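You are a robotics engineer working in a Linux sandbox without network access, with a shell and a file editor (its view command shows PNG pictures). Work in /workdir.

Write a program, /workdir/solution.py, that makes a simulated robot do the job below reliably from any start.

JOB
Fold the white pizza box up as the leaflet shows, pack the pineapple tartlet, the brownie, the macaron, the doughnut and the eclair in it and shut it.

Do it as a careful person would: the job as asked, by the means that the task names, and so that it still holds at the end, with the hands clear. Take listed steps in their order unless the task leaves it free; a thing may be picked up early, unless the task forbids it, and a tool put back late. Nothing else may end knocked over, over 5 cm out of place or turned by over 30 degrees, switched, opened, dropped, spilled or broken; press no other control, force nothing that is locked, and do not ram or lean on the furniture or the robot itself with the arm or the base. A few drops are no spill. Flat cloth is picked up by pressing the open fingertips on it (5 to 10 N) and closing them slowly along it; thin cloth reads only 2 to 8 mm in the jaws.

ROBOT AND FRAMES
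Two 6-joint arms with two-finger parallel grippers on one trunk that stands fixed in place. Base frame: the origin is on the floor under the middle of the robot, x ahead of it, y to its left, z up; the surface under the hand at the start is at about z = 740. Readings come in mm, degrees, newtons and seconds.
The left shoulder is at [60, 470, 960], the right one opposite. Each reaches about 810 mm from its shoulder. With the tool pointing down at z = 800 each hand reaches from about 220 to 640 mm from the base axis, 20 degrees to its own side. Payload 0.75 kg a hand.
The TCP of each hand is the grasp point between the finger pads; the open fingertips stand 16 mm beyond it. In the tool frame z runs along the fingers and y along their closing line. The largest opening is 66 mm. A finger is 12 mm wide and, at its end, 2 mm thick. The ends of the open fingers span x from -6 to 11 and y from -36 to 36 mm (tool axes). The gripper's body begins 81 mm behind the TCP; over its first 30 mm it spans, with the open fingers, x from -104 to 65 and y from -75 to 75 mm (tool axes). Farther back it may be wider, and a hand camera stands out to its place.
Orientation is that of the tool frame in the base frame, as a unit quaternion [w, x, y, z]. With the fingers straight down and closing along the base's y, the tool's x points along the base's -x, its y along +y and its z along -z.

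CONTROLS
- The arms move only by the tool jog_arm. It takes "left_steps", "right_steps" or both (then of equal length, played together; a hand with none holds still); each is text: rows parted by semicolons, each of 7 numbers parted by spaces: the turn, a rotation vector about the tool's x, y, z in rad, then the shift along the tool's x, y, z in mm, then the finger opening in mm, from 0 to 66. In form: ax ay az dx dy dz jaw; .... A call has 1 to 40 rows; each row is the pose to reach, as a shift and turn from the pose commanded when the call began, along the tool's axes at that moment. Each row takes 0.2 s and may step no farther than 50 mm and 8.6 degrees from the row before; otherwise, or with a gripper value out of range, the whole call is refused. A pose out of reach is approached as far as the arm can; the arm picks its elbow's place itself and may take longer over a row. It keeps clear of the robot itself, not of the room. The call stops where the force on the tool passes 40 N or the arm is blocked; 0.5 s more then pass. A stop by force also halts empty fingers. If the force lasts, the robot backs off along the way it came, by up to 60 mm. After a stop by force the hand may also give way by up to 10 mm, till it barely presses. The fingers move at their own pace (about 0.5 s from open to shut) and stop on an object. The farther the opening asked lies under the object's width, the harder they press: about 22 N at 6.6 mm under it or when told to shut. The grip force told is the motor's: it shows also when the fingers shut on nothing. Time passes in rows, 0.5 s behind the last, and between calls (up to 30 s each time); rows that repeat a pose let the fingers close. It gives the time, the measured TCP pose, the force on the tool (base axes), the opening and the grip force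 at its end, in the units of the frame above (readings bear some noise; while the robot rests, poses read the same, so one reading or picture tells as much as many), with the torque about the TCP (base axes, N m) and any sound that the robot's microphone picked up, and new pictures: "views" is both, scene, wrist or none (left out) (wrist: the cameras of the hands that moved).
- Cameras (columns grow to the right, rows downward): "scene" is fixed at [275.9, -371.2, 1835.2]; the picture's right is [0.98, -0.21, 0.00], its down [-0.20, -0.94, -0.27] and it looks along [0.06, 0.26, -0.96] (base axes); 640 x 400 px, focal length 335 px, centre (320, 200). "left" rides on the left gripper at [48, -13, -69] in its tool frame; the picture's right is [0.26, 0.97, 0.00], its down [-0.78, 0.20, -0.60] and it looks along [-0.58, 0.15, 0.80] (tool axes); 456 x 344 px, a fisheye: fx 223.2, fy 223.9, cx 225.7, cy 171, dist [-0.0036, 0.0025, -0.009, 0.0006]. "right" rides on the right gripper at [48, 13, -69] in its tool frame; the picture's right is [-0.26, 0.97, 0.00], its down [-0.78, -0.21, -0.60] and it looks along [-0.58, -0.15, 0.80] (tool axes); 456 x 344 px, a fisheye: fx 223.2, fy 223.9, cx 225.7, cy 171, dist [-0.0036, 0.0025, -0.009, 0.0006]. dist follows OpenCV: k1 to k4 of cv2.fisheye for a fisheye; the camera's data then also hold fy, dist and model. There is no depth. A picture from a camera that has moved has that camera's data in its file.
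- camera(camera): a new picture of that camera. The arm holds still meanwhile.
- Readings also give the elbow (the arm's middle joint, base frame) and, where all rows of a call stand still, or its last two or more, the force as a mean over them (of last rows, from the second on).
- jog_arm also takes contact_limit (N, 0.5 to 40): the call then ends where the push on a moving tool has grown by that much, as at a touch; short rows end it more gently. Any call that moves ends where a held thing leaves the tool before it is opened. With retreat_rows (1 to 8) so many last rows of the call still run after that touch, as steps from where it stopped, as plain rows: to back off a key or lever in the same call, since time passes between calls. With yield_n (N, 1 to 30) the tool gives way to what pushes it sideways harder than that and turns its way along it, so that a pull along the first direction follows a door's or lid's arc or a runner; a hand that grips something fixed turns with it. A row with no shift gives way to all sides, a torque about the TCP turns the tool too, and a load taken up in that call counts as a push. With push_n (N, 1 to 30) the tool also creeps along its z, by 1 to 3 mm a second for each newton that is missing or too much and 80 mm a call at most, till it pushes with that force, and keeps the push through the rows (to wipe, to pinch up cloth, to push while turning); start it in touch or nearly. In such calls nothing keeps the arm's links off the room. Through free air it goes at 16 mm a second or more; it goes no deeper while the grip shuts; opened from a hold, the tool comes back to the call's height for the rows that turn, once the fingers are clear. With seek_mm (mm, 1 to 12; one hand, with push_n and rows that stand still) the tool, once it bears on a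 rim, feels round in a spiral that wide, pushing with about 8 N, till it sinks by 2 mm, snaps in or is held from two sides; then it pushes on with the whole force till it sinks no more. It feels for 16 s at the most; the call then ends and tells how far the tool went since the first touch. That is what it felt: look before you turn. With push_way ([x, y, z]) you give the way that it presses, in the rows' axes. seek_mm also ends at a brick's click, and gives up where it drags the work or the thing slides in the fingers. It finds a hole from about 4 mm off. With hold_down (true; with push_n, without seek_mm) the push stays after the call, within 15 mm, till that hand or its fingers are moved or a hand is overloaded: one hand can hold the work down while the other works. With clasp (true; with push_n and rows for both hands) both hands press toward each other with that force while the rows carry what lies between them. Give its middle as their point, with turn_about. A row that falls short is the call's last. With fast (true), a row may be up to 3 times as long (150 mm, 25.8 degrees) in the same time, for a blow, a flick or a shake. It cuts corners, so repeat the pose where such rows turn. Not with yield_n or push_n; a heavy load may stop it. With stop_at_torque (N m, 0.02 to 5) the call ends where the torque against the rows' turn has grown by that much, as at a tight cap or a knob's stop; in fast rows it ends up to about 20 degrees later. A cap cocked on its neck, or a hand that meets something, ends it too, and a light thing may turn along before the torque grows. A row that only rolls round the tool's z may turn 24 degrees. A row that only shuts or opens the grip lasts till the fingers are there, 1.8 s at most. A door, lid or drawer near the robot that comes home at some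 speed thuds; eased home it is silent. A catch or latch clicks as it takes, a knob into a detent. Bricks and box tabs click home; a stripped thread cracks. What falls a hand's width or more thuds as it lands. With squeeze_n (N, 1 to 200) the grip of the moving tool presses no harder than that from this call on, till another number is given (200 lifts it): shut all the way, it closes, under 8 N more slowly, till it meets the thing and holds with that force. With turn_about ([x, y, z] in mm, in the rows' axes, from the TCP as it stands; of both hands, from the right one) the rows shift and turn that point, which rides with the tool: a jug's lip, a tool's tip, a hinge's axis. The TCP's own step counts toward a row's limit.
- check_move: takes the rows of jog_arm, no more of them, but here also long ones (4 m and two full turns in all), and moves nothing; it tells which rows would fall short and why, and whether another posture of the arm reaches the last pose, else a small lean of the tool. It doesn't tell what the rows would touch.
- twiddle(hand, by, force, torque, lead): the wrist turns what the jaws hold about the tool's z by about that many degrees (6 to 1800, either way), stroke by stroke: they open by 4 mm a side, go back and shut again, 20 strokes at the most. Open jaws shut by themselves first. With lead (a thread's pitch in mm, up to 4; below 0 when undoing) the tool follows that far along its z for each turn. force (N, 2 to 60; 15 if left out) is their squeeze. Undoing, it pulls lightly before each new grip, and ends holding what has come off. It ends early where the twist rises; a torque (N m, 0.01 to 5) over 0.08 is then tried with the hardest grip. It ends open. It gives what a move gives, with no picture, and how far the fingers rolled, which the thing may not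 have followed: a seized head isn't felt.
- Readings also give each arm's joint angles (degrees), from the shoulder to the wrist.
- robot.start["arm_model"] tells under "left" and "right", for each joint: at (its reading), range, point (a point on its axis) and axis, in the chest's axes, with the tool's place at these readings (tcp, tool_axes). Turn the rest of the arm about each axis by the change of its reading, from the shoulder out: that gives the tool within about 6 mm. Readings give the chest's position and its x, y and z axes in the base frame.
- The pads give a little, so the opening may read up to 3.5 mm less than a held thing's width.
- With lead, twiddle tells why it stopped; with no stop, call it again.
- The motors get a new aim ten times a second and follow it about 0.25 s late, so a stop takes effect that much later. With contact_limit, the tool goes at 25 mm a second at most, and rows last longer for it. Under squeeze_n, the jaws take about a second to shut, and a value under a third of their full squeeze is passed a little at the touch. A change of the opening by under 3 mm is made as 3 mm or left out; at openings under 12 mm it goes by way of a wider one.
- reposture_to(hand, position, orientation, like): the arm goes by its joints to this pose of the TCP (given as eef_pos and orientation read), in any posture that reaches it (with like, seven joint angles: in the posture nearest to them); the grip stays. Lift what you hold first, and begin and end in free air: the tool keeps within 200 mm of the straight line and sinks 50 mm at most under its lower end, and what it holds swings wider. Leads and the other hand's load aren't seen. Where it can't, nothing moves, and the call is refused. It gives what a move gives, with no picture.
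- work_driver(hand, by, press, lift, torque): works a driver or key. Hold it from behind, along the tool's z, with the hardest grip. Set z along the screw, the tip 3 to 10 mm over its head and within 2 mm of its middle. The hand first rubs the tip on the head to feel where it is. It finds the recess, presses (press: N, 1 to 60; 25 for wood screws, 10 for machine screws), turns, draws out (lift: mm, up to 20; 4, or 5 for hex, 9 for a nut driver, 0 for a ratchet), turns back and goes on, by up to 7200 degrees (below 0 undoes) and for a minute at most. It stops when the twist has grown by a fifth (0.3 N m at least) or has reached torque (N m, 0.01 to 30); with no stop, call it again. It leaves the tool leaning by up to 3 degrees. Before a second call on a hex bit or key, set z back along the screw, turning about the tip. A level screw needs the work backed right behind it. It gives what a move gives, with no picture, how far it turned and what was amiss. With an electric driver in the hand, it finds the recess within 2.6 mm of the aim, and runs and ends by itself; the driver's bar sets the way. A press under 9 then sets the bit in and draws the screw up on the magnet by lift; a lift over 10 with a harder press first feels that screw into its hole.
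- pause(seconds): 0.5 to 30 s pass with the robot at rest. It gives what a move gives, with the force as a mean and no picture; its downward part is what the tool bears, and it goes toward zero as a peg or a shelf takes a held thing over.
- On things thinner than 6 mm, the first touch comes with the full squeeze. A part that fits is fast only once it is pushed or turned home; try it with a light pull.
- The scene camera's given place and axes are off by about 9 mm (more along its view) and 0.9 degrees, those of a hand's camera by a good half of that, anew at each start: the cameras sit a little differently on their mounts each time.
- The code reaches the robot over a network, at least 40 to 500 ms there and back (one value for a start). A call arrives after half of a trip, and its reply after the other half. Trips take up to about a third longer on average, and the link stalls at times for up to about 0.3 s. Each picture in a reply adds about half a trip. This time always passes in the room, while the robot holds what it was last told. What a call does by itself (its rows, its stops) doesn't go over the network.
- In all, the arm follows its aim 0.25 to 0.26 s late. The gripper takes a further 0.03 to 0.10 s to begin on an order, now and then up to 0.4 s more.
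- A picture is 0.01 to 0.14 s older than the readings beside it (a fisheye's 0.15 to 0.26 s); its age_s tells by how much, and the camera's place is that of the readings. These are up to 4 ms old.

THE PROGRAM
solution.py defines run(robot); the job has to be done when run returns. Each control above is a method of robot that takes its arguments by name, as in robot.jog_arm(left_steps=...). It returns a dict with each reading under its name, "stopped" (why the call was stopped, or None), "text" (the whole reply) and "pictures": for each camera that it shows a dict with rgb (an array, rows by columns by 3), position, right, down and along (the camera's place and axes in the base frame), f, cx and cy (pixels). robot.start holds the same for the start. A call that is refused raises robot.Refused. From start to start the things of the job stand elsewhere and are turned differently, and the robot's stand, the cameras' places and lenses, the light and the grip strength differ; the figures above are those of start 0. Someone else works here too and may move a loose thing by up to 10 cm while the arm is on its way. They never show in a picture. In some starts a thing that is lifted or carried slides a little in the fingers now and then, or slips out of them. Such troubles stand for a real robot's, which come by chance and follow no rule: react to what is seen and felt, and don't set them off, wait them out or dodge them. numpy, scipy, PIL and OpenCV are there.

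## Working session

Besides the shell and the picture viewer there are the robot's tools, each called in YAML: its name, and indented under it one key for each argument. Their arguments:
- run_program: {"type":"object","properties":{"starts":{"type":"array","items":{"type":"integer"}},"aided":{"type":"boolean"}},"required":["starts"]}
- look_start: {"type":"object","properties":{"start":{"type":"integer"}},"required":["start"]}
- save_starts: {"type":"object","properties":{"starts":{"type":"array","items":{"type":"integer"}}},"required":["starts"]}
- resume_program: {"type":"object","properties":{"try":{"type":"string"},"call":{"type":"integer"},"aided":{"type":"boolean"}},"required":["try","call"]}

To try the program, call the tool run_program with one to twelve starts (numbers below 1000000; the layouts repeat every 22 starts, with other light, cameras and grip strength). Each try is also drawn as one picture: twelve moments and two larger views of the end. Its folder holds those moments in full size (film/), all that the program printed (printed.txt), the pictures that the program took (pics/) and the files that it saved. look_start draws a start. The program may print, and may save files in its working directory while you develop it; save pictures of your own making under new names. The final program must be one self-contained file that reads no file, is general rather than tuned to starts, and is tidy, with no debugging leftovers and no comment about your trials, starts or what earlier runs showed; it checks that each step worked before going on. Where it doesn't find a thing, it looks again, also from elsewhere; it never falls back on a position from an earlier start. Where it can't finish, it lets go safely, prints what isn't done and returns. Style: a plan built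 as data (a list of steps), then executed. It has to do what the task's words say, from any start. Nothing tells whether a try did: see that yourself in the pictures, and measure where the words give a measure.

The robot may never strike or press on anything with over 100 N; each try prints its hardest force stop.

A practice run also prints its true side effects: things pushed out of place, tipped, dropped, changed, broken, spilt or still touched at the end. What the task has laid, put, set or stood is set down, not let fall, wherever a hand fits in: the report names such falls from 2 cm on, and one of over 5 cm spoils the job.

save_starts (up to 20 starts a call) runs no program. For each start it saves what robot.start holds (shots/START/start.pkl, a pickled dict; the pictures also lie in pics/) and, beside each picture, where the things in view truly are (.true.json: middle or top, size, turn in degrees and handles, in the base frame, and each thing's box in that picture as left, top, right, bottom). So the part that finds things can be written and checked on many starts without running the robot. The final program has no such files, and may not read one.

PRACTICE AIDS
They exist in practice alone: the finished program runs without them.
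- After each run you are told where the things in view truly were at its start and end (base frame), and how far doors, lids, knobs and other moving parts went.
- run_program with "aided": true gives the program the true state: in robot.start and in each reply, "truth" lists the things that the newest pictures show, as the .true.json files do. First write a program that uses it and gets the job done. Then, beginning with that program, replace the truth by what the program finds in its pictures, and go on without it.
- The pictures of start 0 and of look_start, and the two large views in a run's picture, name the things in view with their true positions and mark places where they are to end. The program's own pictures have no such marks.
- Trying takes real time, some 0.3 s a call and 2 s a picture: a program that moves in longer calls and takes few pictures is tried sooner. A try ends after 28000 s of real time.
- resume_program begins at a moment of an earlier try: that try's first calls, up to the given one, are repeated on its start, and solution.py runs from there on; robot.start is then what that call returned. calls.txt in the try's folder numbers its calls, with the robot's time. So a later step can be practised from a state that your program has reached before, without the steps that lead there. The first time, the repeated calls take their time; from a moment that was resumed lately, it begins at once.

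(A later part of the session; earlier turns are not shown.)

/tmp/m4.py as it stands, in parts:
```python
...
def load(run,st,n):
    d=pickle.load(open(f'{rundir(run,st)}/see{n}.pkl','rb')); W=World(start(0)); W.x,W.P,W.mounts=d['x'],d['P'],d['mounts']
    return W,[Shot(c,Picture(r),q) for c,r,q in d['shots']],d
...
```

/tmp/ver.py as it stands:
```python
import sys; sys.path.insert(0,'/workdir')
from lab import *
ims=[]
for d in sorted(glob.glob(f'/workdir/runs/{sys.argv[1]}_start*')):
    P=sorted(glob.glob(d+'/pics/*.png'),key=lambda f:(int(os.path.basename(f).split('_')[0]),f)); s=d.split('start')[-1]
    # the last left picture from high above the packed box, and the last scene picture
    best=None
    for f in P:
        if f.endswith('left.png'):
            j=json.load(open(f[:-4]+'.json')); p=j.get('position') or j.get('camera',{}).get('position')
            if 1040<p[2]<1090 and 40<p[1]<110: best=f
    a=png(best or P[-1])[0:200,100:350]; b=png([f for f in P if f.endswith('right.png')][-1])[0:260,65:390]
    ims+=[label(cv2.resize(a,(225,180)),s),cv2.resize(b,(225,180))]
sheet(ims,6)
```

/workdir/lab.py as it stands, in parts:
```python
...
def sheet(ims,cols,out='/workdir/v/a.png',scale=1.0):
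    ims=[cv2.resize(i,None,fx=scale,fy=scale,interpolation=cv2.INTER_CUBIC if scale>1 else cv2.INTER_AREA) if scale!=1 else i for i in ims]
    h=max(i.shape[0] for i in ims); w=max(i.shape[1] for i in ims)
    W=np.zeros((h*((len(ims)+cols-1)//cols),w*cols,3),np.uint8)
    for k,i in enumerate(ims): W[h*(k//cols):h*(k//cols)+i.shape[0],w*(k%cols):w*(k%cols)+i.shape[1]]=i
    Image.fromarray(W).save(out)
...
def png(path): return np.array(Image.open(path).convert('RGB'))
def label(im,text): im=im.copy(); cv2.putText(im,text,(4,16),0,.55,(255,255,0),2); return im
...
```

View /workdir/v/a.png

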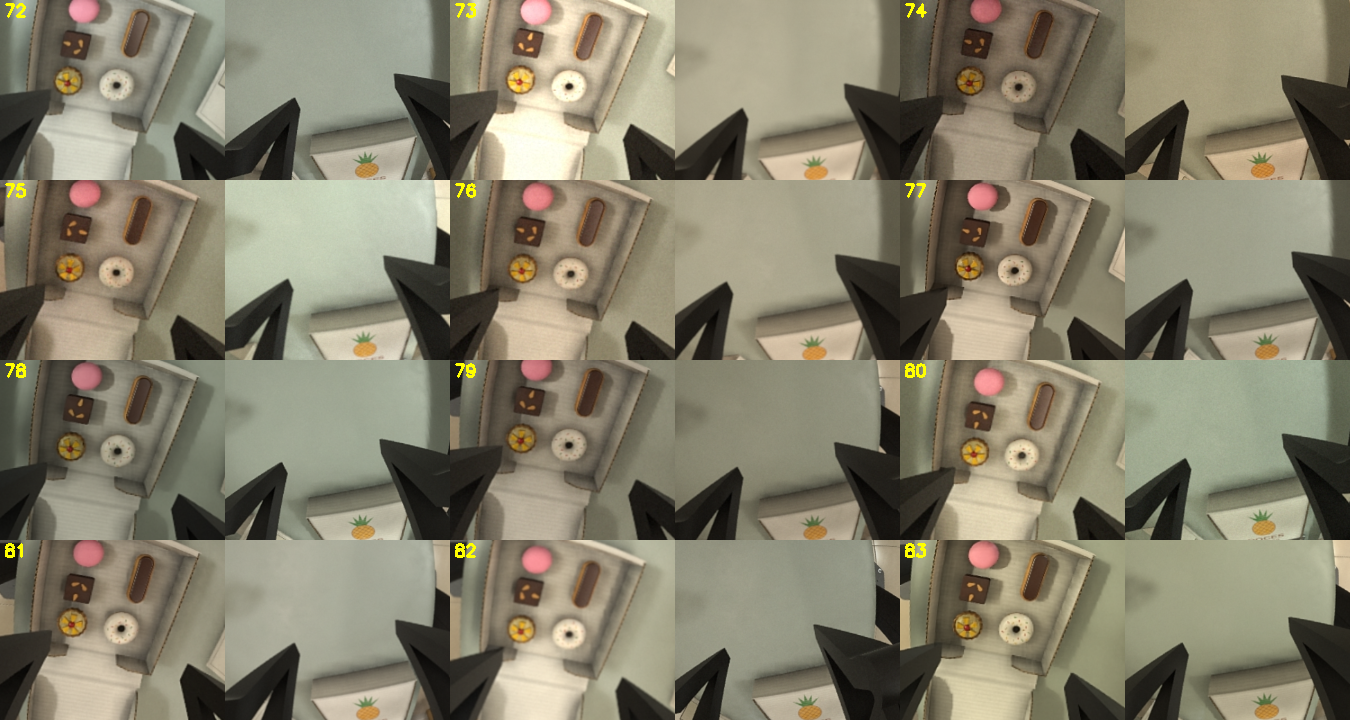

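run_program:
  starts: [84,85,86,87,88,89,90,91,92,93]

```text
start 84: the program ran to its end; ended at 767 s after 325 calls; force stops 0; side effects: none; picture: runs/096_start84/film.png
truly, at the start (base frame, mm): white pizza box middle [470.0, -120.0, 741.0], turned -173.0 degrees; pineapple tartlet middle [376.0, 251.0, 756.0], turned -103.0 degrees; white pizza box inside top [470.0, -121.0, 743.0], turned -173.0 degrees; brownie middle [398.0, 350.0, 755.0], turned -91.0 degrees; macaron middle [453.0, 227.0, 756.0], turned -103.0 degrees; doughnut middle [532.0, 217.0, 754.0], turned -103.0 degrees; eclair middle [518.0, 321.0, 755.0], turned -95.0 degrees; white pizza box right front ear middle [329.0, -3.0, 741.0], turned to -0.0 degrees (shut 90.0, open 0.0); white pizza box right side middle [344.0, -134.0, 741.0], turned to 0.0 degrees (shut 90.0, open 0.0); baking tray middle [463.0, 282.0, 746.0], turned -103.0 degrees; white pizza box front wall middle [455.0, 12.0, 741.0], turned to -0.0 degrees (shut 90.0, open 0.0); white pizza box wall top middle [451.0, 40.0, 741.0], turned to -0.0 degrees (shut 90.0, open 0.0); white pizza box inner wall middle [448.0, 68.0, 741.0], turned to 0.0 degrees (shut 90.0, open 0.0); white pizza box right back ear middle [359.0, -265.0, 741.0], turned to 0.0 degrees (shut 90.0, open 0.0); white pizza box left front ear middle [581.0, 26.0, 741.0], turned to -0.0 degrees (shut 90.0, open 0.0); white pizza box back wall middle [485.0, -251.0, 741.0], turned to -0.0 degrees (shut 90.0, open 0.0)
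truly, at the end (base frame, mm): white pizza box wall top middle [421.0, 118.0, 793.0], turned to 85.3 degrees (shut 90.0, open 0.0); white pizza box front wall middle [421.0, 121.0, 767.0], turned to 89.5 degrees (shut 90.0, open 0.0); baking tray middle [463.0, 282.0, 746.0], turned -103.0 degrees; white pizza box inner wall middle [421.0, 114.0, 768.0], turned to 93.8 degrees (shut 90.0, open 0.0); white pizza box back wall middle [414.0, -92.0, 767.0], turned to 90.2 degrees (shut 90.0, open 0.0); white pizza box lid middle [418.0, 10.0, 789.0], turned to 91.7 degrees (shut 90.0, open 0.0); white pizza box right lid wing middle [322.0, 16.0, 769.0], turned to 93.6 degrees (shut 90.0, open 0.0); white pizza box right side middle [316.0, 18.0, 767.0], turned to 90.3 degrees (shut 90.0, open 0.0); white pizza box left side middle [519.0, 11.0, 767.0], turned to 91.3 degrees (shut 90.0, open 0.0); leaflet middle [760.0, 185.0, 873.0], turned -89.0 degrees
truly, parts that move: white pizza box right front ear turns from 90 (shut) to 0 (open) degrees: -0 at the start, -26.1 to 172 on the way, 89.6 at the end; white pizza box right side turns from 90 (shut) to 0 (open) degrees: 0 at the start, 0 to 154.2 on the way, 90.3 at the end; white pizza box front wall turns from 90 (shut) to 0 (open) degrees: -0 at the start, -0.2 to 90.2 on the way, 89.5 at the end; white pizza box wall top turns from 90 (shut) to 0 (open) degrees: -0 at the start, -0 to 98.4 on the way, 85.3 at the end; white pizza box inner wall turns from 90 (shut) to 0 (open) degrees: 0 at the start, 0 to 99 on the way, 93.8 at the end; white pizza box right back ear turns from 90 (shut) to 0 (open) degrees: 0 at the start, -55.5 to 169.4 on the way, 90 at the end; white pizza box left front ear turns from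 90 (shut) to 0 (open) degrees: -0 at the start, -76.8 to 170.7 on the way, 89.6 at the end; white pizza box back wall turns from 90 (shut) to 0 (open) degrees: -0 at the start, -0 to 90.5 on the way, 90.2 at the end
The box is folded, packed and shut.

start 85: the program ran to its end; ended at 794 s after 332 calls; force stops 0; side effects: none; picture: runs/096_start85/film.png
truly, at the start (base frame, mm): white pizza box middle [438.0, -189.0, 741.0], turned -164.0 degrees; pineapple tartlet middle [501.0, 322.0, 756.0], turned 84.0 degrees; white pizza box inside top [439.0, -190.0, 743.0], turned -164.0 degrees; brownie middle [491.0, 220.0, 755.0], turned 96.0 degrees; macaron middle [421.0, 336.0, 756.0], turned 84.0 degrees; doughnut middle [342.0, 335.0, 754.0], turned 84.0 degrees; eclair middle [369.0, 234.0, 755.0], turned 92.0 degrees; baking tray middle [418.0, 280.0, 746.0], turned 84.0 degrees; white pizza box right front ear middle [279.0, -98.0, 741.0], turned to -0.0 degrees (shut 90.0, open 0.0); white pizza box inner wall middle [385.0, -7.0, 741.0], turned to 0.0 degrees (shut 90.0, open 0.0); white pizza box wall top middle [393.0, -34.0, 741.0], turned to -0.0 degrees (shut 90.0, open 0.0); white pizza box front wall middle [401.0, -62.0, 741.0], turned to -0.0 degrees (shut 90.0, open 0.0); white pizza box right side middle [316.0, -225.0, 741.0], turned to 0.0 degrees (shut 90.0, open 0.0); white pizza box left front ear middle [523.0, -26.0, 741.0], turned to -0.0 degrees (shut 90.0, open 0.0); white pizza box left side middle [560.0, -153.0, 741.0], turned to 0.0 degrees (shut 90.0, open 0.0); white pizza box right back ear middle [354.0, -351.0, 741.0], turned to 0.0 degrees (shut 90.0, open 0.0)
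truly, at the end (base frame, mm): white pizza box inside top [416.0, 5.0, 743.0], turned 178.0 degrees; white pizza box wall top middle [419.0, 110.0, 793.0], turned to 81.6 degrees (shut 90.0, open 0.0); baking tray middle [418.0, 280.0, 746.0], turned 84.0 degrees; white pizza box front wall middle [419.0, 113.0, 767.0], turned to 89.5 degrees (shut 90.0, open 0.0); white pizza box inner wall middle [419.0, 106.0, 768.0], turned to 97.5 degrees (shut 90.0, open 0.0); white pizza box back wall middle [413.0, -100.0, 767.0], turned to 90.4 degrees (shut 90.0, open 0.0); white pizza box lid middle [416.0, 2.0, 789.0], turned to 91.5 degrees (shut 90.0, open 0.0); white pizza box right side middle [315.0, 10.0, 767.0], turned to 91.2 degrees (shut 90.0, open 0.0); white pizza box left side middle [518.0, 3.0, 767.0], turned to 89.9 degrees (shut 90.0, open 0.0); leaflet middle [752.0, 117.0, 873.0], turned -94.0 degrees
truly, parts that move: white pizza box right front ear turns from 90 (shut) to 0 (open) degrees: -0 at the start, -69 to 171.1 on the way, 89.6 at the end; white pizza box inner wall turns from 90 (shut) to 0 (open) degrees: 0 at the start, 0 to 99.2 on the way, 97.5 at the end; white pizza box wall top turns from 90 (shut) to 0 (open) degrees: -0 at the start, -0 to 98.5 on the way, 81.6 at the end; white pizza box front wall turns from 90 (shut) to 0 (open) degrees: -0 at the start, -0.2 to 90.5 on the way, 89.5 at the end; white pizza box right side turns from 90 (shut) to 0 (open) degrees: 0 at the start, 0 to 158.2 on the way, 91.2 at the end; white pizza box left front ear turns from 90 (shut) to 0 (open) degrees: -0 at the start, -70.1 to 170.2 on the way, 89.6 at the end; white pizza box left side turns from 90 (shut) to 0 (open) degrees: 0 at the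 start, 0 to 158.6 on the way, 89.9 at the end; white pizza box right back ear turns from 90 (shut) to 0 (open) degrees: 0 at the start, -69 to 169 on the way, 90 at the end
The box is folded, packed and shut.

start 86: the program ran to its end; ended at 765 s after 331 calls; force stops 0; side effects: none; picture: runs/096_start86/film.png
truly, at the start (base frame, mm): white pizza box middle [435.0, -40.0, 741.0], turned -163.0 degrees; pineapple tartlet middle [374.0, 287.0, 756.0], turned -103.0 degrees; white pizza box inside top [435.0, -41.0, 743.0], turned -163.0 degrees; brownie middle [396.0, 387.0, 755.0], turned -91.0 degrees; macaron middle [451.0, 264.0, 756.0], turned -103.0 degrees; doughnut middle [530.0, 254.0, 754.0], turned -103.0 degrees; eclair middle [515.0, 358.0, 755.0], turned -95.0 degrees; baking tray middle [461.0, 319.0, 746.0], turned -103.0 degrees; white pizza box right side middle [313.0, -76.0, 741.0], turned to 0.0 degrees (shut 90.0, open 0.0); white pizza box right front ear middle [275.0, 51.0, 741.0], turned to -0.0 degrees (shut 90.0, open 0.0); white pizza box front wall middle [397.0, 87.0, 741.0], turned to -0.0 degrees (shut 90.0, open 0.0); white pizza box wall top middle [389.0, 115.0, 741.0], turned to -0.0 degrees (shut 90.0, open 0.0); white pizza box inner wall middle [380.0, 142.0, 741.0], turned to 0.0 degrees (shut 90.0, open 0.0); white pizza box right back ear middle [351.0, -202.0, 741.0], turned to 0.0 degrees (shut 90.0, open 0.0); white pizza box back wall middle [473.0, -166.0, 741.0], turned to -0.0 degrees (shut 90.0, open 0.0); white pizza box left side middle [557.0, -3.0, 741.0], turned to 0.0 degrees (shut 90.0, open 0.0)
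truly, at the end (base frame, mm): white pizza box middle [417.0, 12.0, 741.0], turned 178.0 degrees; white pizza box inside top [417.0, 10.0, 743.0], turned 178.0 degrees; white pizza box wall top middle [420.0, 115.0, 793.0], turned to 81.4 degrees (shut 90.0, open 0.0); white pizza box front wall middle [421.0, 118.0, 767.0], turned to 89.5 degrees (shut 90.0, open 0.0); white pizza box inner wall middle [420.0, 111.0, 768.0], turned to 97.7 degrees (shut 90.0, open 0.0); baking tray middle [461.0, 319.0, 746.0], turned -103.0 degrees; white pizza box back wall middle [414.0, -95.0, 767.0], turned to 90.4 degrees (shut 90.0, open 0.0); white pizza box lid middle [417.0, 7.0, 789.0], turned to 91.5 degrees (shut 90.0, open 0.0); white pizza box right side middle [316.0, 15.0, 767.0], turned to 91.3 degrees (shut 90.0, open 0.0); white pizza box left side middle [518.0, 9.0, 767.0], turned to 91.0 degrees (shut 90.0, open 0.0); leaflet middle [784.0, 200.0, 873.0], turned -71.0 degrees
truly, parts that move: white pizza box right side turns from 90 (shut) to 0 (open) degrees: 0 at the start, 0 to 159.1 on the way, 91.3 at the end; white pizza box right front ear turns from 90 (shut) to 0 (open) degrees: -0 at the start, -72.1 to 171.1 on the way, 89.6 at the end; white pizza box front wall turns from 90 (shut) to 0 (open) degrees: -0 at the start, -0.2 to 90.5 on the way, 89.5 at the end; white pizza box wall top turns from 90 (shut) to 0 (open) degrees: -0 at the start, -0 to 97.4 on the way, 81.4 at the end; white pizza box inner wall turns from 90 (shut) to 0 (open) degrees: 0 at the start, 0 to 99.5 on the way, 97.7 at the end; white pizza box right back ear turns from 90 (shut) to 0 (open) degrees: 0 at the start, -72 to 167.8 on the way, 89.9 at the end; white pizza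 box back wall turns from 90 (shut) to 0 (open) degrees: -0 at the start, -0 to 90.5 on the way, 90.4 at the end; white pizza box left side turns from 90 (shut) to 0 (open) degrees: 0 at the start, 0 to 159.5 on the way, 91 at the end
The box is folded, packed and shut.

start 87: the program ran to its end; ended at 896 s after 415 calls; force stops 0; side effects: none; picture: runs/096_start87/film.png
truly, at the start (base frame, mm): white pizza box middle [406.0, -97.0, 741.0], turned -149.0 degrees; pineapple tartlet middle [508.0, 311.0, 756.0], turned 57.0 degrees; white pizza box inside top [407.0, -99.0, 743.0], turned -149.0 degrees; brownie middle [452.0, 226.0, 755.0], turned 69.0 degrees; macaron middle [443.0, 361.0, 756.0], turned 57.0 degrees; doughnut middle [373.0, 397.0, 754.0], turned 57.0 degrees; eclair middle [350.0, 295.0, 755.0], turned 65.0 degrees; white pizza box front wall middle [339.0, 17.0, 741.0], turned to -0.0 degrees (shut 90.0, open 0.0); white pizza box wall top middle [324.0, 42.0, 741.0], turned to -0.0 degrees (shut 90.0, open 0.0); white pizza box inner wall middle [309.0, 66.0, 741.0], turned to 0.0 degrees (shut 90.0, open 0.0); white pizza box right front ear middle [229.0, -48.0, 741.0], turned to -0.0 degrees (shut 90.0, open 0.0); white pizza box right side middle [296.0, -162.0, 741.0], turned to 0.0 degrees (shut 90.0, open 0.0); baking tray middle [415.0, 312.0, 746.0], turned 57.0 degrees; white pizza box left front ear middle [448.0, 81.0, 741.0], turned to -0.0 degrees (shut 90.0, open 0.0); white pizza box left side middle [515.0, -33.0, 741.0], turned to 0.0 degrees (shut 90.0, open 0.0); white pizza box back wall middle [473.0, -211.0, 741.0], turned to -0.0 degrees (shut 90.0, open 0.0)
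truly, at the end (base frame, mm): white pizza box inside top [410.0, 13.0, 743.0], turned -180.0 degrees; white pizza box wall top middle [410.0, 118.0, 793.0], turned to 82.1 degrees (shut 90.0, open 0.0); white pizza box front wall middle [410.0, 121.0, 767.0], turned to 89.5 degrees (shut 90.0, open 0.0); white pizza box inner wall middle [410.0, 114.0, 768.0], turned to 97.0 degrees (shut 90.0, open 0.0); baking tray middle [415.0, 312.0, 746.0], turned 57.0 degrees; white pizza box back wall middle [410.0, -92.0, 767.0], turned to 90.1 degrees (shut 90.0, open 0.0); white pizza box lid middle [410.0, 9.0, 789.0], turned to 91.8 degrees (shut 90.0, open 0.0); white pizza box right lid wing middle [314.0, 12.0, 769.0], turned to 93.9 degrees (shut 90.0, open 0.0); white pizza box right side middle [309.0, 14.0, 767.0], turned to 91.2 degrees (shut 90.0, open 0.0); white pizza box left side middle [511.0, 15.0, 767.0], turned to 91.3 degrees (shut 90.0, open 0.0); leaflet middle [720.0, 100.0, 873.0], turned -93.0 degrees
truly, parts that move: white pizza box front wall turns from 90 (shut) to 0 (open) degrees: -0 at the start, -0.1 to 90.6 on the way, 89.5 at the end; white pizza box wall top turns from 90 (shut) to 0 (open) degrees: -0 at the start, -0 to 98.8 on the way, 82.1 at the end; white pizza box inner wall turns from 90 (shut) to 0 (open) degrees: 0 at the start, -1.5 to 99.4 on the way, 97 at the end; white pizza box right front ear turns from 90 (shut) to 0 (open) degrees: -0 at the start, -63 to 172 on the way, 89.6 at the end; white pizza box right side turns from 90 (shut) to 0 (open) degrees: 0 at the start, 0 to 156.4 on the way, 91.2 at the end; white pizza box left front ear turns from 90 (shut) to 0 (open) degrees: -0 at the start, -76.3 to 169.8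 on the way, 89.6 at the end; white pizza box left side turns from 90 (shut) to 0 (open) degrees: 0 at the start, 0 to 160.4 on the way, 91.3 at the end; white pizza box back wall turns from 90 (shut) to 0 (open) degrees: -0 at the start, -0 to 90.5 on the way, 90.1 at the end
Trouble with "pack the eclair": stopped in row 7 (left hand): the held thing left the tool; the commanded pose is now the measured one
The box is folded, packed and shut.

start 88: the program ran to its end; ended at 832 s after 338 calls; force stops 0; side effects: none; picture: runs/096_start88/film.png
truly, at the start (base frame, mm): white pizza box middle [472.0, -190.0, 741.0], turned 179.0 degrees; pineapple tartlet middle [375.0, 373.0, 756.0], turned 167.0 degrees; white pizza box inside top [472.0, -192.0, 743.0], turned 179.0 degrees; brownie middle [474.0, 351.0, 755.0], turned 179.0 degrees; macaron middle [351.0, 295.0, 756.0], turned 167.0 degrees; doughnut middle [342.0, 216.0, 754.0], turned 167.0 degrees; eclair middle [446.0, 231.0, 755.0], turned 175.0 degrees; white pizza box right front ear middle [348.0, -55.0, 741.0], turned to -0.0 degrees (shut 90.0, open 0.0); baking tray middle [406.0, 286.0, 746.0], turned 167.0 degrees; white pizza box right side middle [345.0, -188.0, 741.0], turned to 0.0 degrees (shut 90.0, open 0.0); white pizza box front wall middle [475.0, -58.0, 741.0], turned to -0.0 degrees (shut 90.0, open 0.0); white pizza box wall top middle [476.0, -29.0, 741.0], turned to -0.0 degrees (shut 90.0, open 0.0); white pizza box inner wall middle [476.0, -1.0, 741.0], turned to 0.0 degrees (shut 90.0, open 0.0); white pizza box right back ear middle [343.0, -319.0, 741.0], turned to 0.0 degrees (shut 90.0, open 0.0); white pizza box left front ear middle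 [602.0, -60.0, 741.0], turned to -0.0 degrees (shut 90.0, open 0.0); white pizza box back wall middle [470.0, -322.0, 741.0], turned to -0.0 degrees (shut 90.0, open 0.0)
truly, at the end (base frame, mm): white pizza box inside top [414.0, 6.0, 743.0], turned 177.0 degrees; white pizza box wall top middle [419.0, 111.0, 793.0], turned to 81.4 degrees (shut 90.0, open 0.0); baking tray middle [406.0, 286.0, 746.0], turned 167.0 degrees; white pizza box front wall middle [420.0, 114.0, 767.0], turned to 89.5 degrees (shut 90.0, open 0.0); white pizza box inner wall middle [419.0, 107.0, 768.0], turned to 97.7 degrees (shut 90.0, open 0.0); white pizza box back wall middle [409.0, -99.0, 767.0], turned to 90.4 degrees (shut 90.0, open 0.0); white pizza box lid middle [414.0, 3.0, 789.0], turned to 91.4 degrees (shut 90.0, open 0.0); white pizza box right side middle [314.0, 12.0, 767.0], turned to 91.3 degrees (shut 90.0, open 0.0); white pizza box left side middle [516.0, 3.0, 767.0], turned to 89.4 degrees (shut 90.0, open 0.0); leaflet middle [774.0, 164.0, 873.0], turned -79.0 degrees
truly, parts that move: white pizza box right front ear turns from 90 (shut) to 0 (open) degrees: -0 at the start, -36.4 to 172 on the way, 89.6 at the end; white pizza box right side turns from 90 (shut) to 0 (open) degrees: 0 at the start, 0 to 159.1 on the way, 91.3 at the end; white pizza box front wall turns from 90 (shut) to 0 (open) degrees: -0 at the start, -0.1 to 89.7 on the way, 89.5 at the end; white pizza box wall top turns from 90 (shut) to 0 (open) degrees: -0 at the start, -0 to 97.1 on the way, 81.4 at the end; white pizza box inner wall turns from 90 (shut) to 0 (open) degrees: 0 at the start, -0.4 to 99.5 on the way, 97.7 at the end; white pizza box right back ear turns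 from 90 (shut) to 0 (open) degrees: 0 at the start, -71.9 to 171.7 on the way, 90 at the end; white pizza box left front ear turns from 90 (shut) to 0 (open) degrees: -0 at the start, -56.3 to 169.4 on the way, 89.6 at the end; white pizza box back wall turns from 90 (shut) to 0 (open) degrees: -0 at the start, -0 to 90.5 on the way, 90.4 at the end
The box is folded, packed and shut.

start 89: the program ran to its end; ended at 893 s after 358 calls; force stops 0; side effects: none; picture: runs/096_start89/film.png
truly, at the start (base frame, mm): white pizza box middle [431.0, -83.0, 741.0], turned 163.0 degrees; pineapple tartlet middle [525.0, 353.0, 756.0], turned 58.0 degrees; white pizza box inside top [431.0, -84.0, 743.0], turned 163.0 degrees; brownie middle [471.0, 267.0, 755.0], turned 70.0 degrees; macaron middle [459.0, 401.0, 756.0], turned 58.0 degrees; doughnut middle [388.0, 436.0, 754.0], turned 58.0 degrees; eclair middle [367.0, 333.0, 755.0], turned 66.0 degrees; white pizza box right side middle [310.0, -46.0, 741.0], turned to 0.0 degrees (shut 90.0, open 0.0); white pizza box right front ear middle [348.0, 80.0, 741.0], turned to -0.0 degrees (shut 90.0, open 0.0); white pizza box front wall middle [469.0, 44.0, 741.0], turned to -0.0 degrees (shut 90.0, open 0.0); white pizza box wall top middle [477.0, 72.0, 741.0], turned to -0.0 degrees (shut 90.0, open 0.0); white pizza box right back ear middle [272.0, -173.0, 741.0], turned to 0.0 degrees (shut 90.0, open 0.0); white pizza box inner wall middle [486.0, 99.0, 741.0], turned to 0.0 degrees (shut 90.0, open 0.0); baking tray middle [432.0, 352.0, 746.0], turned 58.0 degrees; white pizza box back wall middle [394.0, -210.0, 741.0], turned to -0.0 degrees (shut 90.0, open 0.0); white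 pizza box left side middle [553.0, -119.0, 741.0], turned to 0.0 degrees (shut 90.0, open 0.0)
truly, at the end (base frame, mm): white pizza box inside top [419.0, 9.0, 743.0], turned 179.0 degrees; white pizza box wall top middle [420.0, 114.0, 793.0], turned to 80.6 degrees (shut 90.0, open 0.0); white pizza box front wall middle [420.0, 118.0, 767.0], turned to 89.5 degrees (shut 90.0, open 0.0); white pizza box inner wall middle [420.0, 111.0, 769.0], turned to 98.5 degrees (shut 90.0, open 0.0); white pizza box lid flap middle [420.0, 107.0, 765.0], turned to 88.9 degrees (shut 90.0, open 0.0); baking tray middle [432.0, 352.0, 746.0], turned 58.0 degrees; white pizza box back wall middle [418.0, -95.0, 767.0], turned to 90.5 degrees (shut 90.0, open 0.0); white pizza box lid middle [419.0, 6.0, 789.0], turned to 91.4 degrees (shut 90.0, open 0.0); white pizza box right lid wing middle [324.0, 10.0, 769.0], turned to 94.8 degrees (shut 90.0, open 0.0); white pizza box right side middle [318.0, 12.0, 767.0], turned to 91.1 degrees (shut 90.0, open 0.0); white pizza box left side middle [521.0, 10.0, 767.0], turned to 89.8 degrees (shut 90.0, open 0.0); leaflet middle [741.0, 180.0, 873.0], turned -84.0 degrees
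truly, parts that move: white pizza box right side turns from 90 (shut) to 0 (open) degrees: 0 at the start, 0 to 158.7 on the way, 91.1 at the end; white pizza box right front ear turns from 90 (shut) to 0 (open) degrees: -0 at the start, -70.7 to 172 on the way, 89.6 at the end; white pizza box front wall turns from 90 (shut) to 0 (open) degrees: -0 at the start, -0.2 to 90.1 on the way, 89.5 at the end; white pizza box wall top turns from 90 (shut) to 0 (open) degrees: -0 at the start, -0 to 98.1 on the way, 80.6 at the end; white pizza box right back ear turns from 90 (shut) to 0 (open) degrees: 0 at the start, -70.7 to 167.3 on the way, 90 at the end; white pizza box inner wall turns from 90 (shut) to 0 (open) degrees: 0 at the start, 0 to 100 on the way, 98.5 at the end; white pizza box back wall turns from 90 (shut) to 0 (open) degrees: -0 at the start, -0 to 90.5 on the way, 90.5 at the end; white pizza box left side turns from 90 (shut) to 0 (open) degrees: 0 at the start, 0 to 155.6 on the way, 89.8 at the end
The box is folded, packed and shut.

start 90: the program ran to its end; ended at 858 s after 359 calls; force stops 0; side effects: none; picture: runs/096_start90/film.png
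truly, at the start (base frame, mm): white pizza box middle [441.0, -81.0, 741.0], turned 174.0 degrees; pineapple tartlet middle [539.0, 340.0, 756.0], turned 68.0 degrees; white pizza box inside top [441.0, -83.0, 743.0], turned 174.0 degrees; brownie middle [500.0, 246.0, 755.0], turned 80.0 degrees; macaron middle [466.0, 376.0, 756.0], turned 68.0 degrees; doughnut middle [390.0, 399.0, 754.0], turned 68.0 degrees; eclair middle [387.0, 294.0, 755.0], turned 76.0 degrees; white pizza box right front ear middle [328.0, 63.0, 741.0], turned to -0.0 degrees (shut 90.0, open 0.0); white pizza box right side middle [315.0, -69.0, 741.0], turned to 0.0 degrees (shut 90.0, open 0.0); white pizza box front wall middle [454.0, 50.0, 741.0], turned to -0.0 degrees (shut 90.0, open 0.0); white pizza box wall top middle [457.0, 79.0, 741.0], turned to -0.0 degrees (shut 90.0, open 0.0); white pizza box inner wall middle [460.0, 107.0, 741.0], turned to 0.0 degrees (shut 90.0, open 0.0); white pizza box right back ear middle [302.0, -200.0, 741.0], turned to 0.0 degrees (shut 90.0, open 0.0); white pizza box left front ear middle [580.0, 38.0, 741.0], turned to -0.0 degrees (shut 90.0, open 0.0); baking tray middle [448.0, 323.0, 746.0], turned 68.0 degrees; white pizza box back wall middle [428.0, -213.0, 741.0], turned to -0.0 degrees (shut 90.0, open 0.0)
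truly, at the end (base frame, mm): white pizza box wall top middle [414.0, 118.0, 793.0], turned to 80.5 degrees (shut 90.0, open 0.0); white pizza box front wall middle [414.0, 121.0, 767.0], turned to 89.5 degrees (shut 90.0, open 0.0); white pizza box inner wall middle [414.0, 114.0, 769.0], turned to 98.6 degrees (shut 90.0, open 0.0); baking tray middle [448.0, 323.0, 746.0], turned 68.0 degrees; white pizza box back wall middle [415.0, -92.0, 767.0], turned to 89.9 degrees (shut 90.0, open 0.0); white pizza box lid middle [414.0, 9.0, 789.0], turned to 92.0 degrees (shut 90.0, open 0.0); white pizza box right side middle [313.0, 14.0, 767.0], turned to 91.2 degrees (shut 90.0, open 0.0); white pizza box left side middle [516.0, 15.0, 767.0], turned to 90.0 degrees (shut 90.0, open 0.0); leaflet middle [747.0, 197.0, 873.0], turned -91.0 degrees
truly, parts that move: white pizza box right front ear turns from 90 (shut) to 0 (open) degrees: -0 at the start, -72 to 170.4 on the way, 89.6 at the end; white pizza box right side turns from 90 (shut) to 0 (open) degrees: 0 at the start, 0 to 159.1 on the way, 91.2 at the end; white pizza box front wall turns from 90 (shut) to 0 (open) degrees: -0 at the start, -0.2 to 90.5 on the way, 89.5 at the end; white pizza box wall top turns from 90 (shut) to 0 (open) degrees: -0 at the start, -0 to 97.7 on the way, 80.5 at the end; white pizza box inner wall turns from 90 (shut) to 0 (open) degrees: 0 at the start, 0 to 100.1 on the way, 98.6 at the end; white pizza box right back ear turns from 90 (shut) to 0 (open) degrees: 0 at the start, -71.9 to 171.7 on the way, 89.6 at the end; white pizza box left front ear turns from 90 (shut) to 0 (open) degrees: -0 at the start, -76.9 to 171.1 on the way, 89.6 at the end; white pizza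 box back wall turns from 90 (shut) to 0 (open) degrees: -0 at the start, -0 to 90.5 on the way, 89.9 at the end
The box is folded, packed and shut.

start 91: the program ran to its end; ended at 870 s after 341 calls; force stops 0; side effects: none; picture: runs/096_start91/film.png
truly, at the start (base frame, mm): white pizza box middle [420.0, -80.0, 741.0], turned -164.0 degrees; pineapple tartlet middle [509.0, 272.0, 756.0], turned 10.0 degrees; white pizza box inside top [421.0, -81.0, 743.0], turned -164.0 degrees; brownie middle [408.0, 254.0, 755.0], turned 22.0 degrees; macaron middle [500.0, 353.0, 756.0], turned 10.0 degrees; doughnut middle [478.0, 429.0, 754.0], turned 10.0 degrees; eclair middle [388.0, 375.0, 755.0], turned 18.0 degrees; white pizza box right front ear middle [262.0, 13.0, 741.0], turned to -0.0 degrees (shut 90.0, open 0.0); white pizza box front wall middle [384.0, 47.0, 741.0], turned to -0.0 degrees (shut 90.0, open 0.0); white pizza box wall top middle [376.0, 75.0, 741.0], turned to -0.0 degrees (shut 90.0, open 0.0); white pizza box inner wall middle [368.0, 102.0, 741.0], turned to 0.0 degrees (shut 90.0, open 0.0); white pizza box right side middle [298.0, -115.0, 741.0], turned to 0.0 degrees (shut 90.0, open 0.0); baking tray middle [445.0, 340.0, 746.0], turned 10.0 degrees; white pizza box left front ear middle [506.0, 82.0, 741.0], turned to -0.0 degrees (shut 90.0, open 0.0); white pizza box left side middle [543.0, -45.0, 741.0], turned to 0.0 degrees (shut 90.0, open 0.0); white pizza box right back ear middle [334.0, -241.0, 741.0], turned to 0.0 degrees (shut 90.0, open 0.0)
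truly, at the end (base frame, mm): white pizza box inside top [411.0, 8.0, 743.0], turned 178.0 degrees; white pizza box wall top middle [414.0, 113.0, 793.0], turned to 83.5 degrees (shut 90.0, open 0.0); white pizza box front wall middle [414.0, 117.0, 767.0], turned to 89.5 degrees (shut 90.0, open 0.0); white pizza box inner wall middle [414.0, 109.0, 768.0], turned to 95.6 degrees (shut 90.0, open 0.0); baking tray middle [445.0, 340.0, 746.0], turned 10.0 degrees; white pizza box back wall middle [408.0, -97.0, 767.0], turned to 90.1 degrees (shut 90.0, open 0.0); white pizza box lid middle [411.0, 5.0, 789.0], turned to 91.7 degrees (shut 90.0, open 0.0); white pizza box right lid wing middle [315.0, 11.0, 769.0], turned to 94.5 degrees (shut 90.0, open 0.0); white pizza box right side middle [309.0, 13.0, 767.0], turned to 89.5 degrees (shut 90.0, open 0.0); white pizza box left side middle [512.0, 7.0, 767.0], turned to 91.2 degrees (shut 90.0, open 0.0); leaflet middle [723.0, 223.0, 873.0], turned -97.0 degrees
truly, parts that move: white pizza box right front ear turns from 90 (shut) to 0 (open) degrees: -0 at the start, -35.5 to 171.7 on the way, 89.6 at the end; white pizza box front wall turns from 90 (shut) to 0 (open) degrees: -0 at the start, -0.1 to 89.9 on the way, 89.5 at the end; white pizza box wall top turns from 90 (shut) to 0 (open) degrees: -0 at the start, -0 to 98.2 on the way, 83.5 at the end; white pizza box inner wall turns from 90 (shut) to 0 (open) degrees: 0 at the start, -1.4 to 99.3 on the way, 95.6 at the end; white pizza box right side turns from 90 (shut) to 0 (open) degrees: 0 at the start, 0 to 148.8 on the way, 89.5 at the end; white pizza box left front ear turns from 90 (shut) to 0 (open) degrees: -0 at the start, -73.7 to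 169.5 on the way, 89.6 at the end; white pizza box left side turns from 90 (shut) to 0 (open) degrees: 0 at the start, 0 to 159.7 on the way, 91.2 at the end; white pizza box right back ear turns from 90 (shut) to 0 (open) degrees: 0 at the start, -35.4 to 167.2 on the way, 92 at the end
The box is folded, packed and shut.

start 92: the program ran to its end; ended at 952 s after 416 calls; force stops 1, the hardest at 44 N; side effects: none; picture: runs/096_start92/film.png
truly, at the start (base frame, mm): white pizza box middle [383.0, -135.0, 741.0], turned 151.0 degrees; pineapple tartlet middle [483.0, 260.0, 756.0], turned 17.0 degrees; white pizza box inside top [382.0, -137.0, 743.0], turned 151.0 degrees; brownie middle [386.0, 230.0, 755.0], turned 29.0 degrees; macaron middle [465.0, 339.0, 756.0], turned 17.0 degrees; doughnut middle [434.0, 412.0, 754.0], turned 17.0 degrees; eclair middle [351.0, 348.0, 755.0], turned 25.0 degrees; white pizza box right front ear middle [336.0, 42.0, 741.0], turned to 0.0 degrees (shut 90.0, open 0.0); white pizza box front wall middle [447.0, -20.0, 741.0], turned to -0.0 degrees (shut 90.0, open 0.0); white pizza box right side middle [272.0, -73.0, 741.0], turned to 0.0 degrees (shut 90.0, open 0.0); white pizza box wall top middle [461.0, 5.0, 741.0], turned to -0.0 degrees (shut 90.0, open 0.0); white pizza box inner wall middle [475.0, 30.0, 741.0], turned to 0.0 degrees (shut 90.0, open 0.0); white pizza box left front ear middle [558.0, -82.0, 741.0], turned to -0.0 degrees (shut 90.0, open 0.0); baking tray middle [413.0, 320.0, 746.0], turned 17.0 degrees; white pizza box left side middle [494.0, -197.0, 741.0], turned to 0.0 degrees (shut 90.0, open 0.0); white pizza box right back ear middle [208.0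, -189.0, 741.0], turned to 0.0 degrees (shut 90.0, open 0.0)
truly, at the end (base frame, mm): white pizza box wall top middle [409.0, 116.0, 793.0], turned to 85.8 degrees (shut 90.0, open 0.0); white pizza box front wall middle [409.0, 120.0, 767.0], turned to 89.5 degrees (shut 90.0, open 0.0); white pizza box inner wall middle [409.0, 112.0, 768.0], turned to 93.3 degrees (shut 90.0, open 0.0); baking tray middle [413.0, 320.0, 746.0], turned 17.0 degrees; white pizza box back wall middle [407.0, -94.0, 767.0], turned to 89.0 degrees (shut 90.0, open 0.0); white pizza box lid middle [408.0, 7.0, 789.0], turned to 92.9 degrees (shut 90.0, open 0.0); white pizza box right side middle [307.0, 13.0, 767.0], turned to 91.1 degrees (shut 90.0, open 0.0); white pizza box left side middle [510.0, 12.0, 767.0], turned to 90.5 degrees (shut 90.0, open 0.0); leaflet middle [737.0, 129.0, 873.0], turned -88.0 degrees
truly, parts that move: white pizza box right front ear turns from 90 (shut) to 0 (open) degrees: 0 at the start, -68.7 to 169.6 on the way, 89.6 at the end; white pizza box front wall turns from 90 (shut) to 0 (open) degrees: -0 at the start, -0.2 to 90.3 on the way, 89.5 at the end; white pizza box right side turns from 90 (shut) to 0 (open) degrees: 0 at the start, 0 to 158.1 on the way, 91.1 at the end; white pizza box wall top turns from 90 (shut) to 0 (open) degrees: -0 at the start, -0 to 97.8 on the way, 85.8 at the end; white pizza box inner wall turns from 90 (shut) to 0 (open) degrees: 0 at the start, 0 to 100.3 on the way, 93.3 at the end; white pizza box left front ear turns from 90 (shut) to 0 (open) degrees: -0 at the start, -72.7 to 166.7 on the way, 89.6 at the end; white pizza box left side turns from 90 (shut) to 0 (open) degrees: 0 at the start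, 0 to 159.4 on the way, 90.5 at the end; white pizza box right back ear turns from 90 (shut) to 0 (open) degrees: 0 at the start, -68.7 to 168.1 on the way, 89.6 at the end
Trouble with "fold up the near side wall": stopped in row 1 (right hand): the force on the tool passed its limit at 44 N (the readings are from after the stop); the commanded pose is now the measured one
The box is folded, packed and shut.

start 93: the program ran to its end; ended at 824 s after 351 calls; force stops 0; side effects: none; picture: runs/096_start93/film.png
truly, at the start (base frame, mm): white pizza box middle [423.0, -127.0, 741.0], turned 156.0 degrees; pineapple tartlet middle [267.0, 257.0, 756.0], turned -90.0 degrees; white pizza box inside top [422.0, -129.0, 743.0], turned 156.0 degrees; brownie middle [267.0, 359.0, 755.0], turned -78.0 degrees; macaron middle [348.0, 251.0, 756.0], turned -90.0 degrees; doughnut middle [427.0, 259.0, 754.0], turned -90.0 degrees; eclair middle [390.0, 357.0, 755.0], turned -82.0 degrees; white pizza box right side middle [307.0, -75.0, 741.0], turned to 0.0 degrees (shut 90.0, open 0.0); white pizza box right front ear middle [361.0, 46.0, 741.0], turned to -0.0 degrees (shut 90.0, open 0.0); white pizza box front wall middle [477.0, -6.0, 741.0], turned to -0.0 degrees (shut 90.0, open 0.0); baking tray middle [345.0, 307.0, 746.0], turned -90.0 degrees; white pizza box wall top middle [489.0, 20.0, 741.0], turned to -0.0 degrees (shut 90.0, open 0.0); white pizza box inner wall middle [501.0, 46.0, 741.0], turned to 0.0 degrees (shut 90.0, open 0.0); white pizza box right back ear middle [253.0, -195.0, 741.0], turned to 0.0 degrees (shut 90.0, open 0.0); white pizza box back wall middle [369.0, -248.0, 741.0], turned to -0.0 degrees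 (shut 90.0, open 0.0); white pizza box left side middle [539.0, -179.0, 741.0], turned to 0.0 degrees (shut 90.0, open 0.0)
truly, at the end (base frame, mm): white pizza box inside top [414.0, 5.0, 743.0], turned 177.0 degrees; white pizza box wall top middle [420.0, 110.0, 793.0], turned to 82.9 degrees (shut 90.0, open 0.0); white pizza box front wall middle [420.0, 114.0, 767.0], turned to 89.5 degrees (shut 90.0, open 0.0); white pizza box inner wall middle [420.0, 107.0, 768.0], turned to 96.2 degrees (shut 90.0, open 0.0); baking tray middle [345.0, 307.0, 746.0], turned -90.0 degrees; white pizza box back wall middle [408.0, -99.0, 767.0], turned to 90.4 degrees (shut 90.0, open 0.0); white pizza box lid middle [414.0, 2.0, 789.0], turned to 91.4 degrees (shut 90.0, open 0.0); white pizza box right lid wing middle [319.0, 11.0, 769.0], turned to 93.8 degrees (shut 90.0, open 0.0); white pizza box right side middle [313.0, 13.0, 767.0], turned to 89.5 degrees (shut 90.0, open 0.0); white pizza box left side middle [515.0, 1.0, 767.0], turned to 90.2 degrees (shut 90.0, open 0.0); leaflet middle [698.0, 183.0, 873.0], turned -84.0 degrees
truly, parts that move: white pizza box right side turns from 90 (shut) to 0 (open) degrees: 0 at the start, 0 to 148.1 on the way, 89.5 at the end; white pizza box right front ear turns from 90 (shut) to 0 (open) degrees: -0 at the start, -32.8 to 167.6 on the way, 89.6 at the end; white pizza box front wall turns from 90 (shut) to 0 (open) degrees: -0 at the start, -0.2 to 90.1 on the way, 89.5 at the end; white pizza box wall top turns from 90 (shut) to 0 (open) degrees: -0 at the start, -0 to 98 on the way, 82.9 at the end; white pizza box inner wall turns from 90 (shut) to 0 (open) degrees: 0 at the start, 0 to 99.8 on the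 way, 96.2 at the end; white pizza box right back ear turns from 90 (shut) to 0 (open) degrees: 0 at the start, -32.7 to 168.8 on the way, 92.1 at the end; white pizza box back wall turns from 90 (shut) to 0 (open) degrees: -0 at the start, -0 to 90.5 on the way, 90.4 at the end; white pizza box left side turns from 90 (shut) to 0 (open) degrees: 0 at the start, 0 to 159.4 on the way, 90.2 at the end
The box is folded, packed and shut.
```

```bash
cd /workdir; cmp solution.py keep_solution_095.py && echo same; python /tmp/ver.py 096; grep -n "open(\|pickle\|truth\|/workdir\|import " solution.py
```

```text
same
7:import re
8:from collections import Counter, namedtuple
9:from typing import Callable, NamedTuple
11:import cv2
12:import numpy as np
13:from scipy import ndimage
14:from scipy.spatial import ConvexHull
15:from scipy.spatial.transform import Rotation
```

View /workdir/v/a.png

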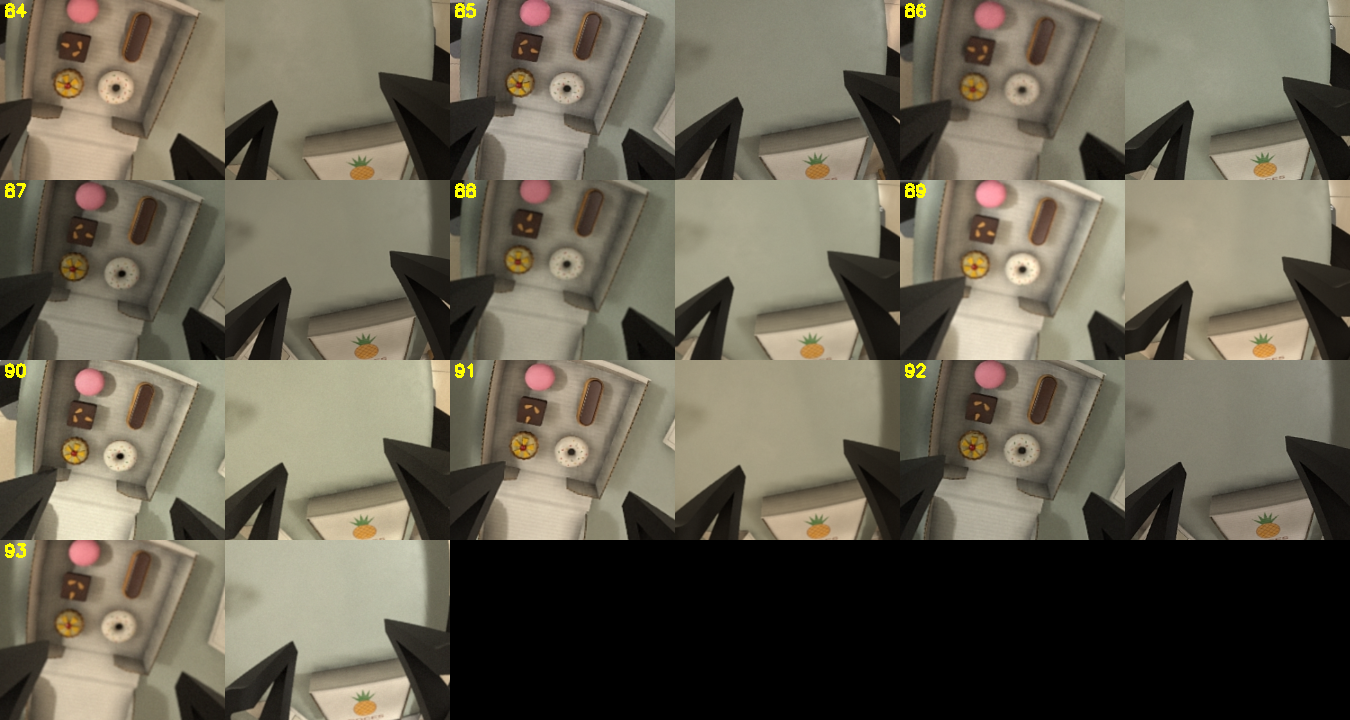

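```bash
cd /workdir && python - <<'EOF'
from lab import *
d='/workdir/runs/096_start87'
P=sorted(glob.glob(d+'/pics/*left.png'),key=lambda f:int(os.path.basename(f).split('_')[0]))[-16:-1]
ims=[]
for f in P:
    j=json.load(open(f[:-4]+'.json')); p=j.get('position') or j.get('camera',{}).get('position')
    ims.append(label(cv2.resize(png(f),(270,204)),os.path.basename(f)[:3]+' z%d'%p[2]))
sheet(ims,5)
EOF
```

```text
(no output)
```

View /workdir/v/a.png

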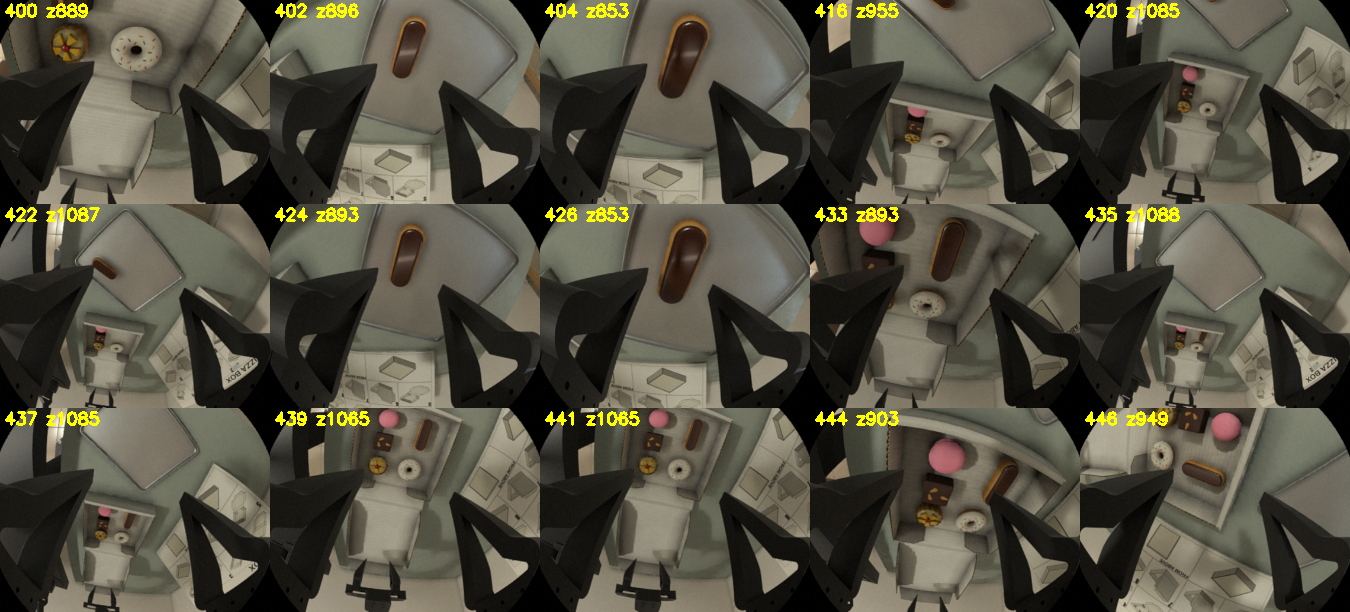

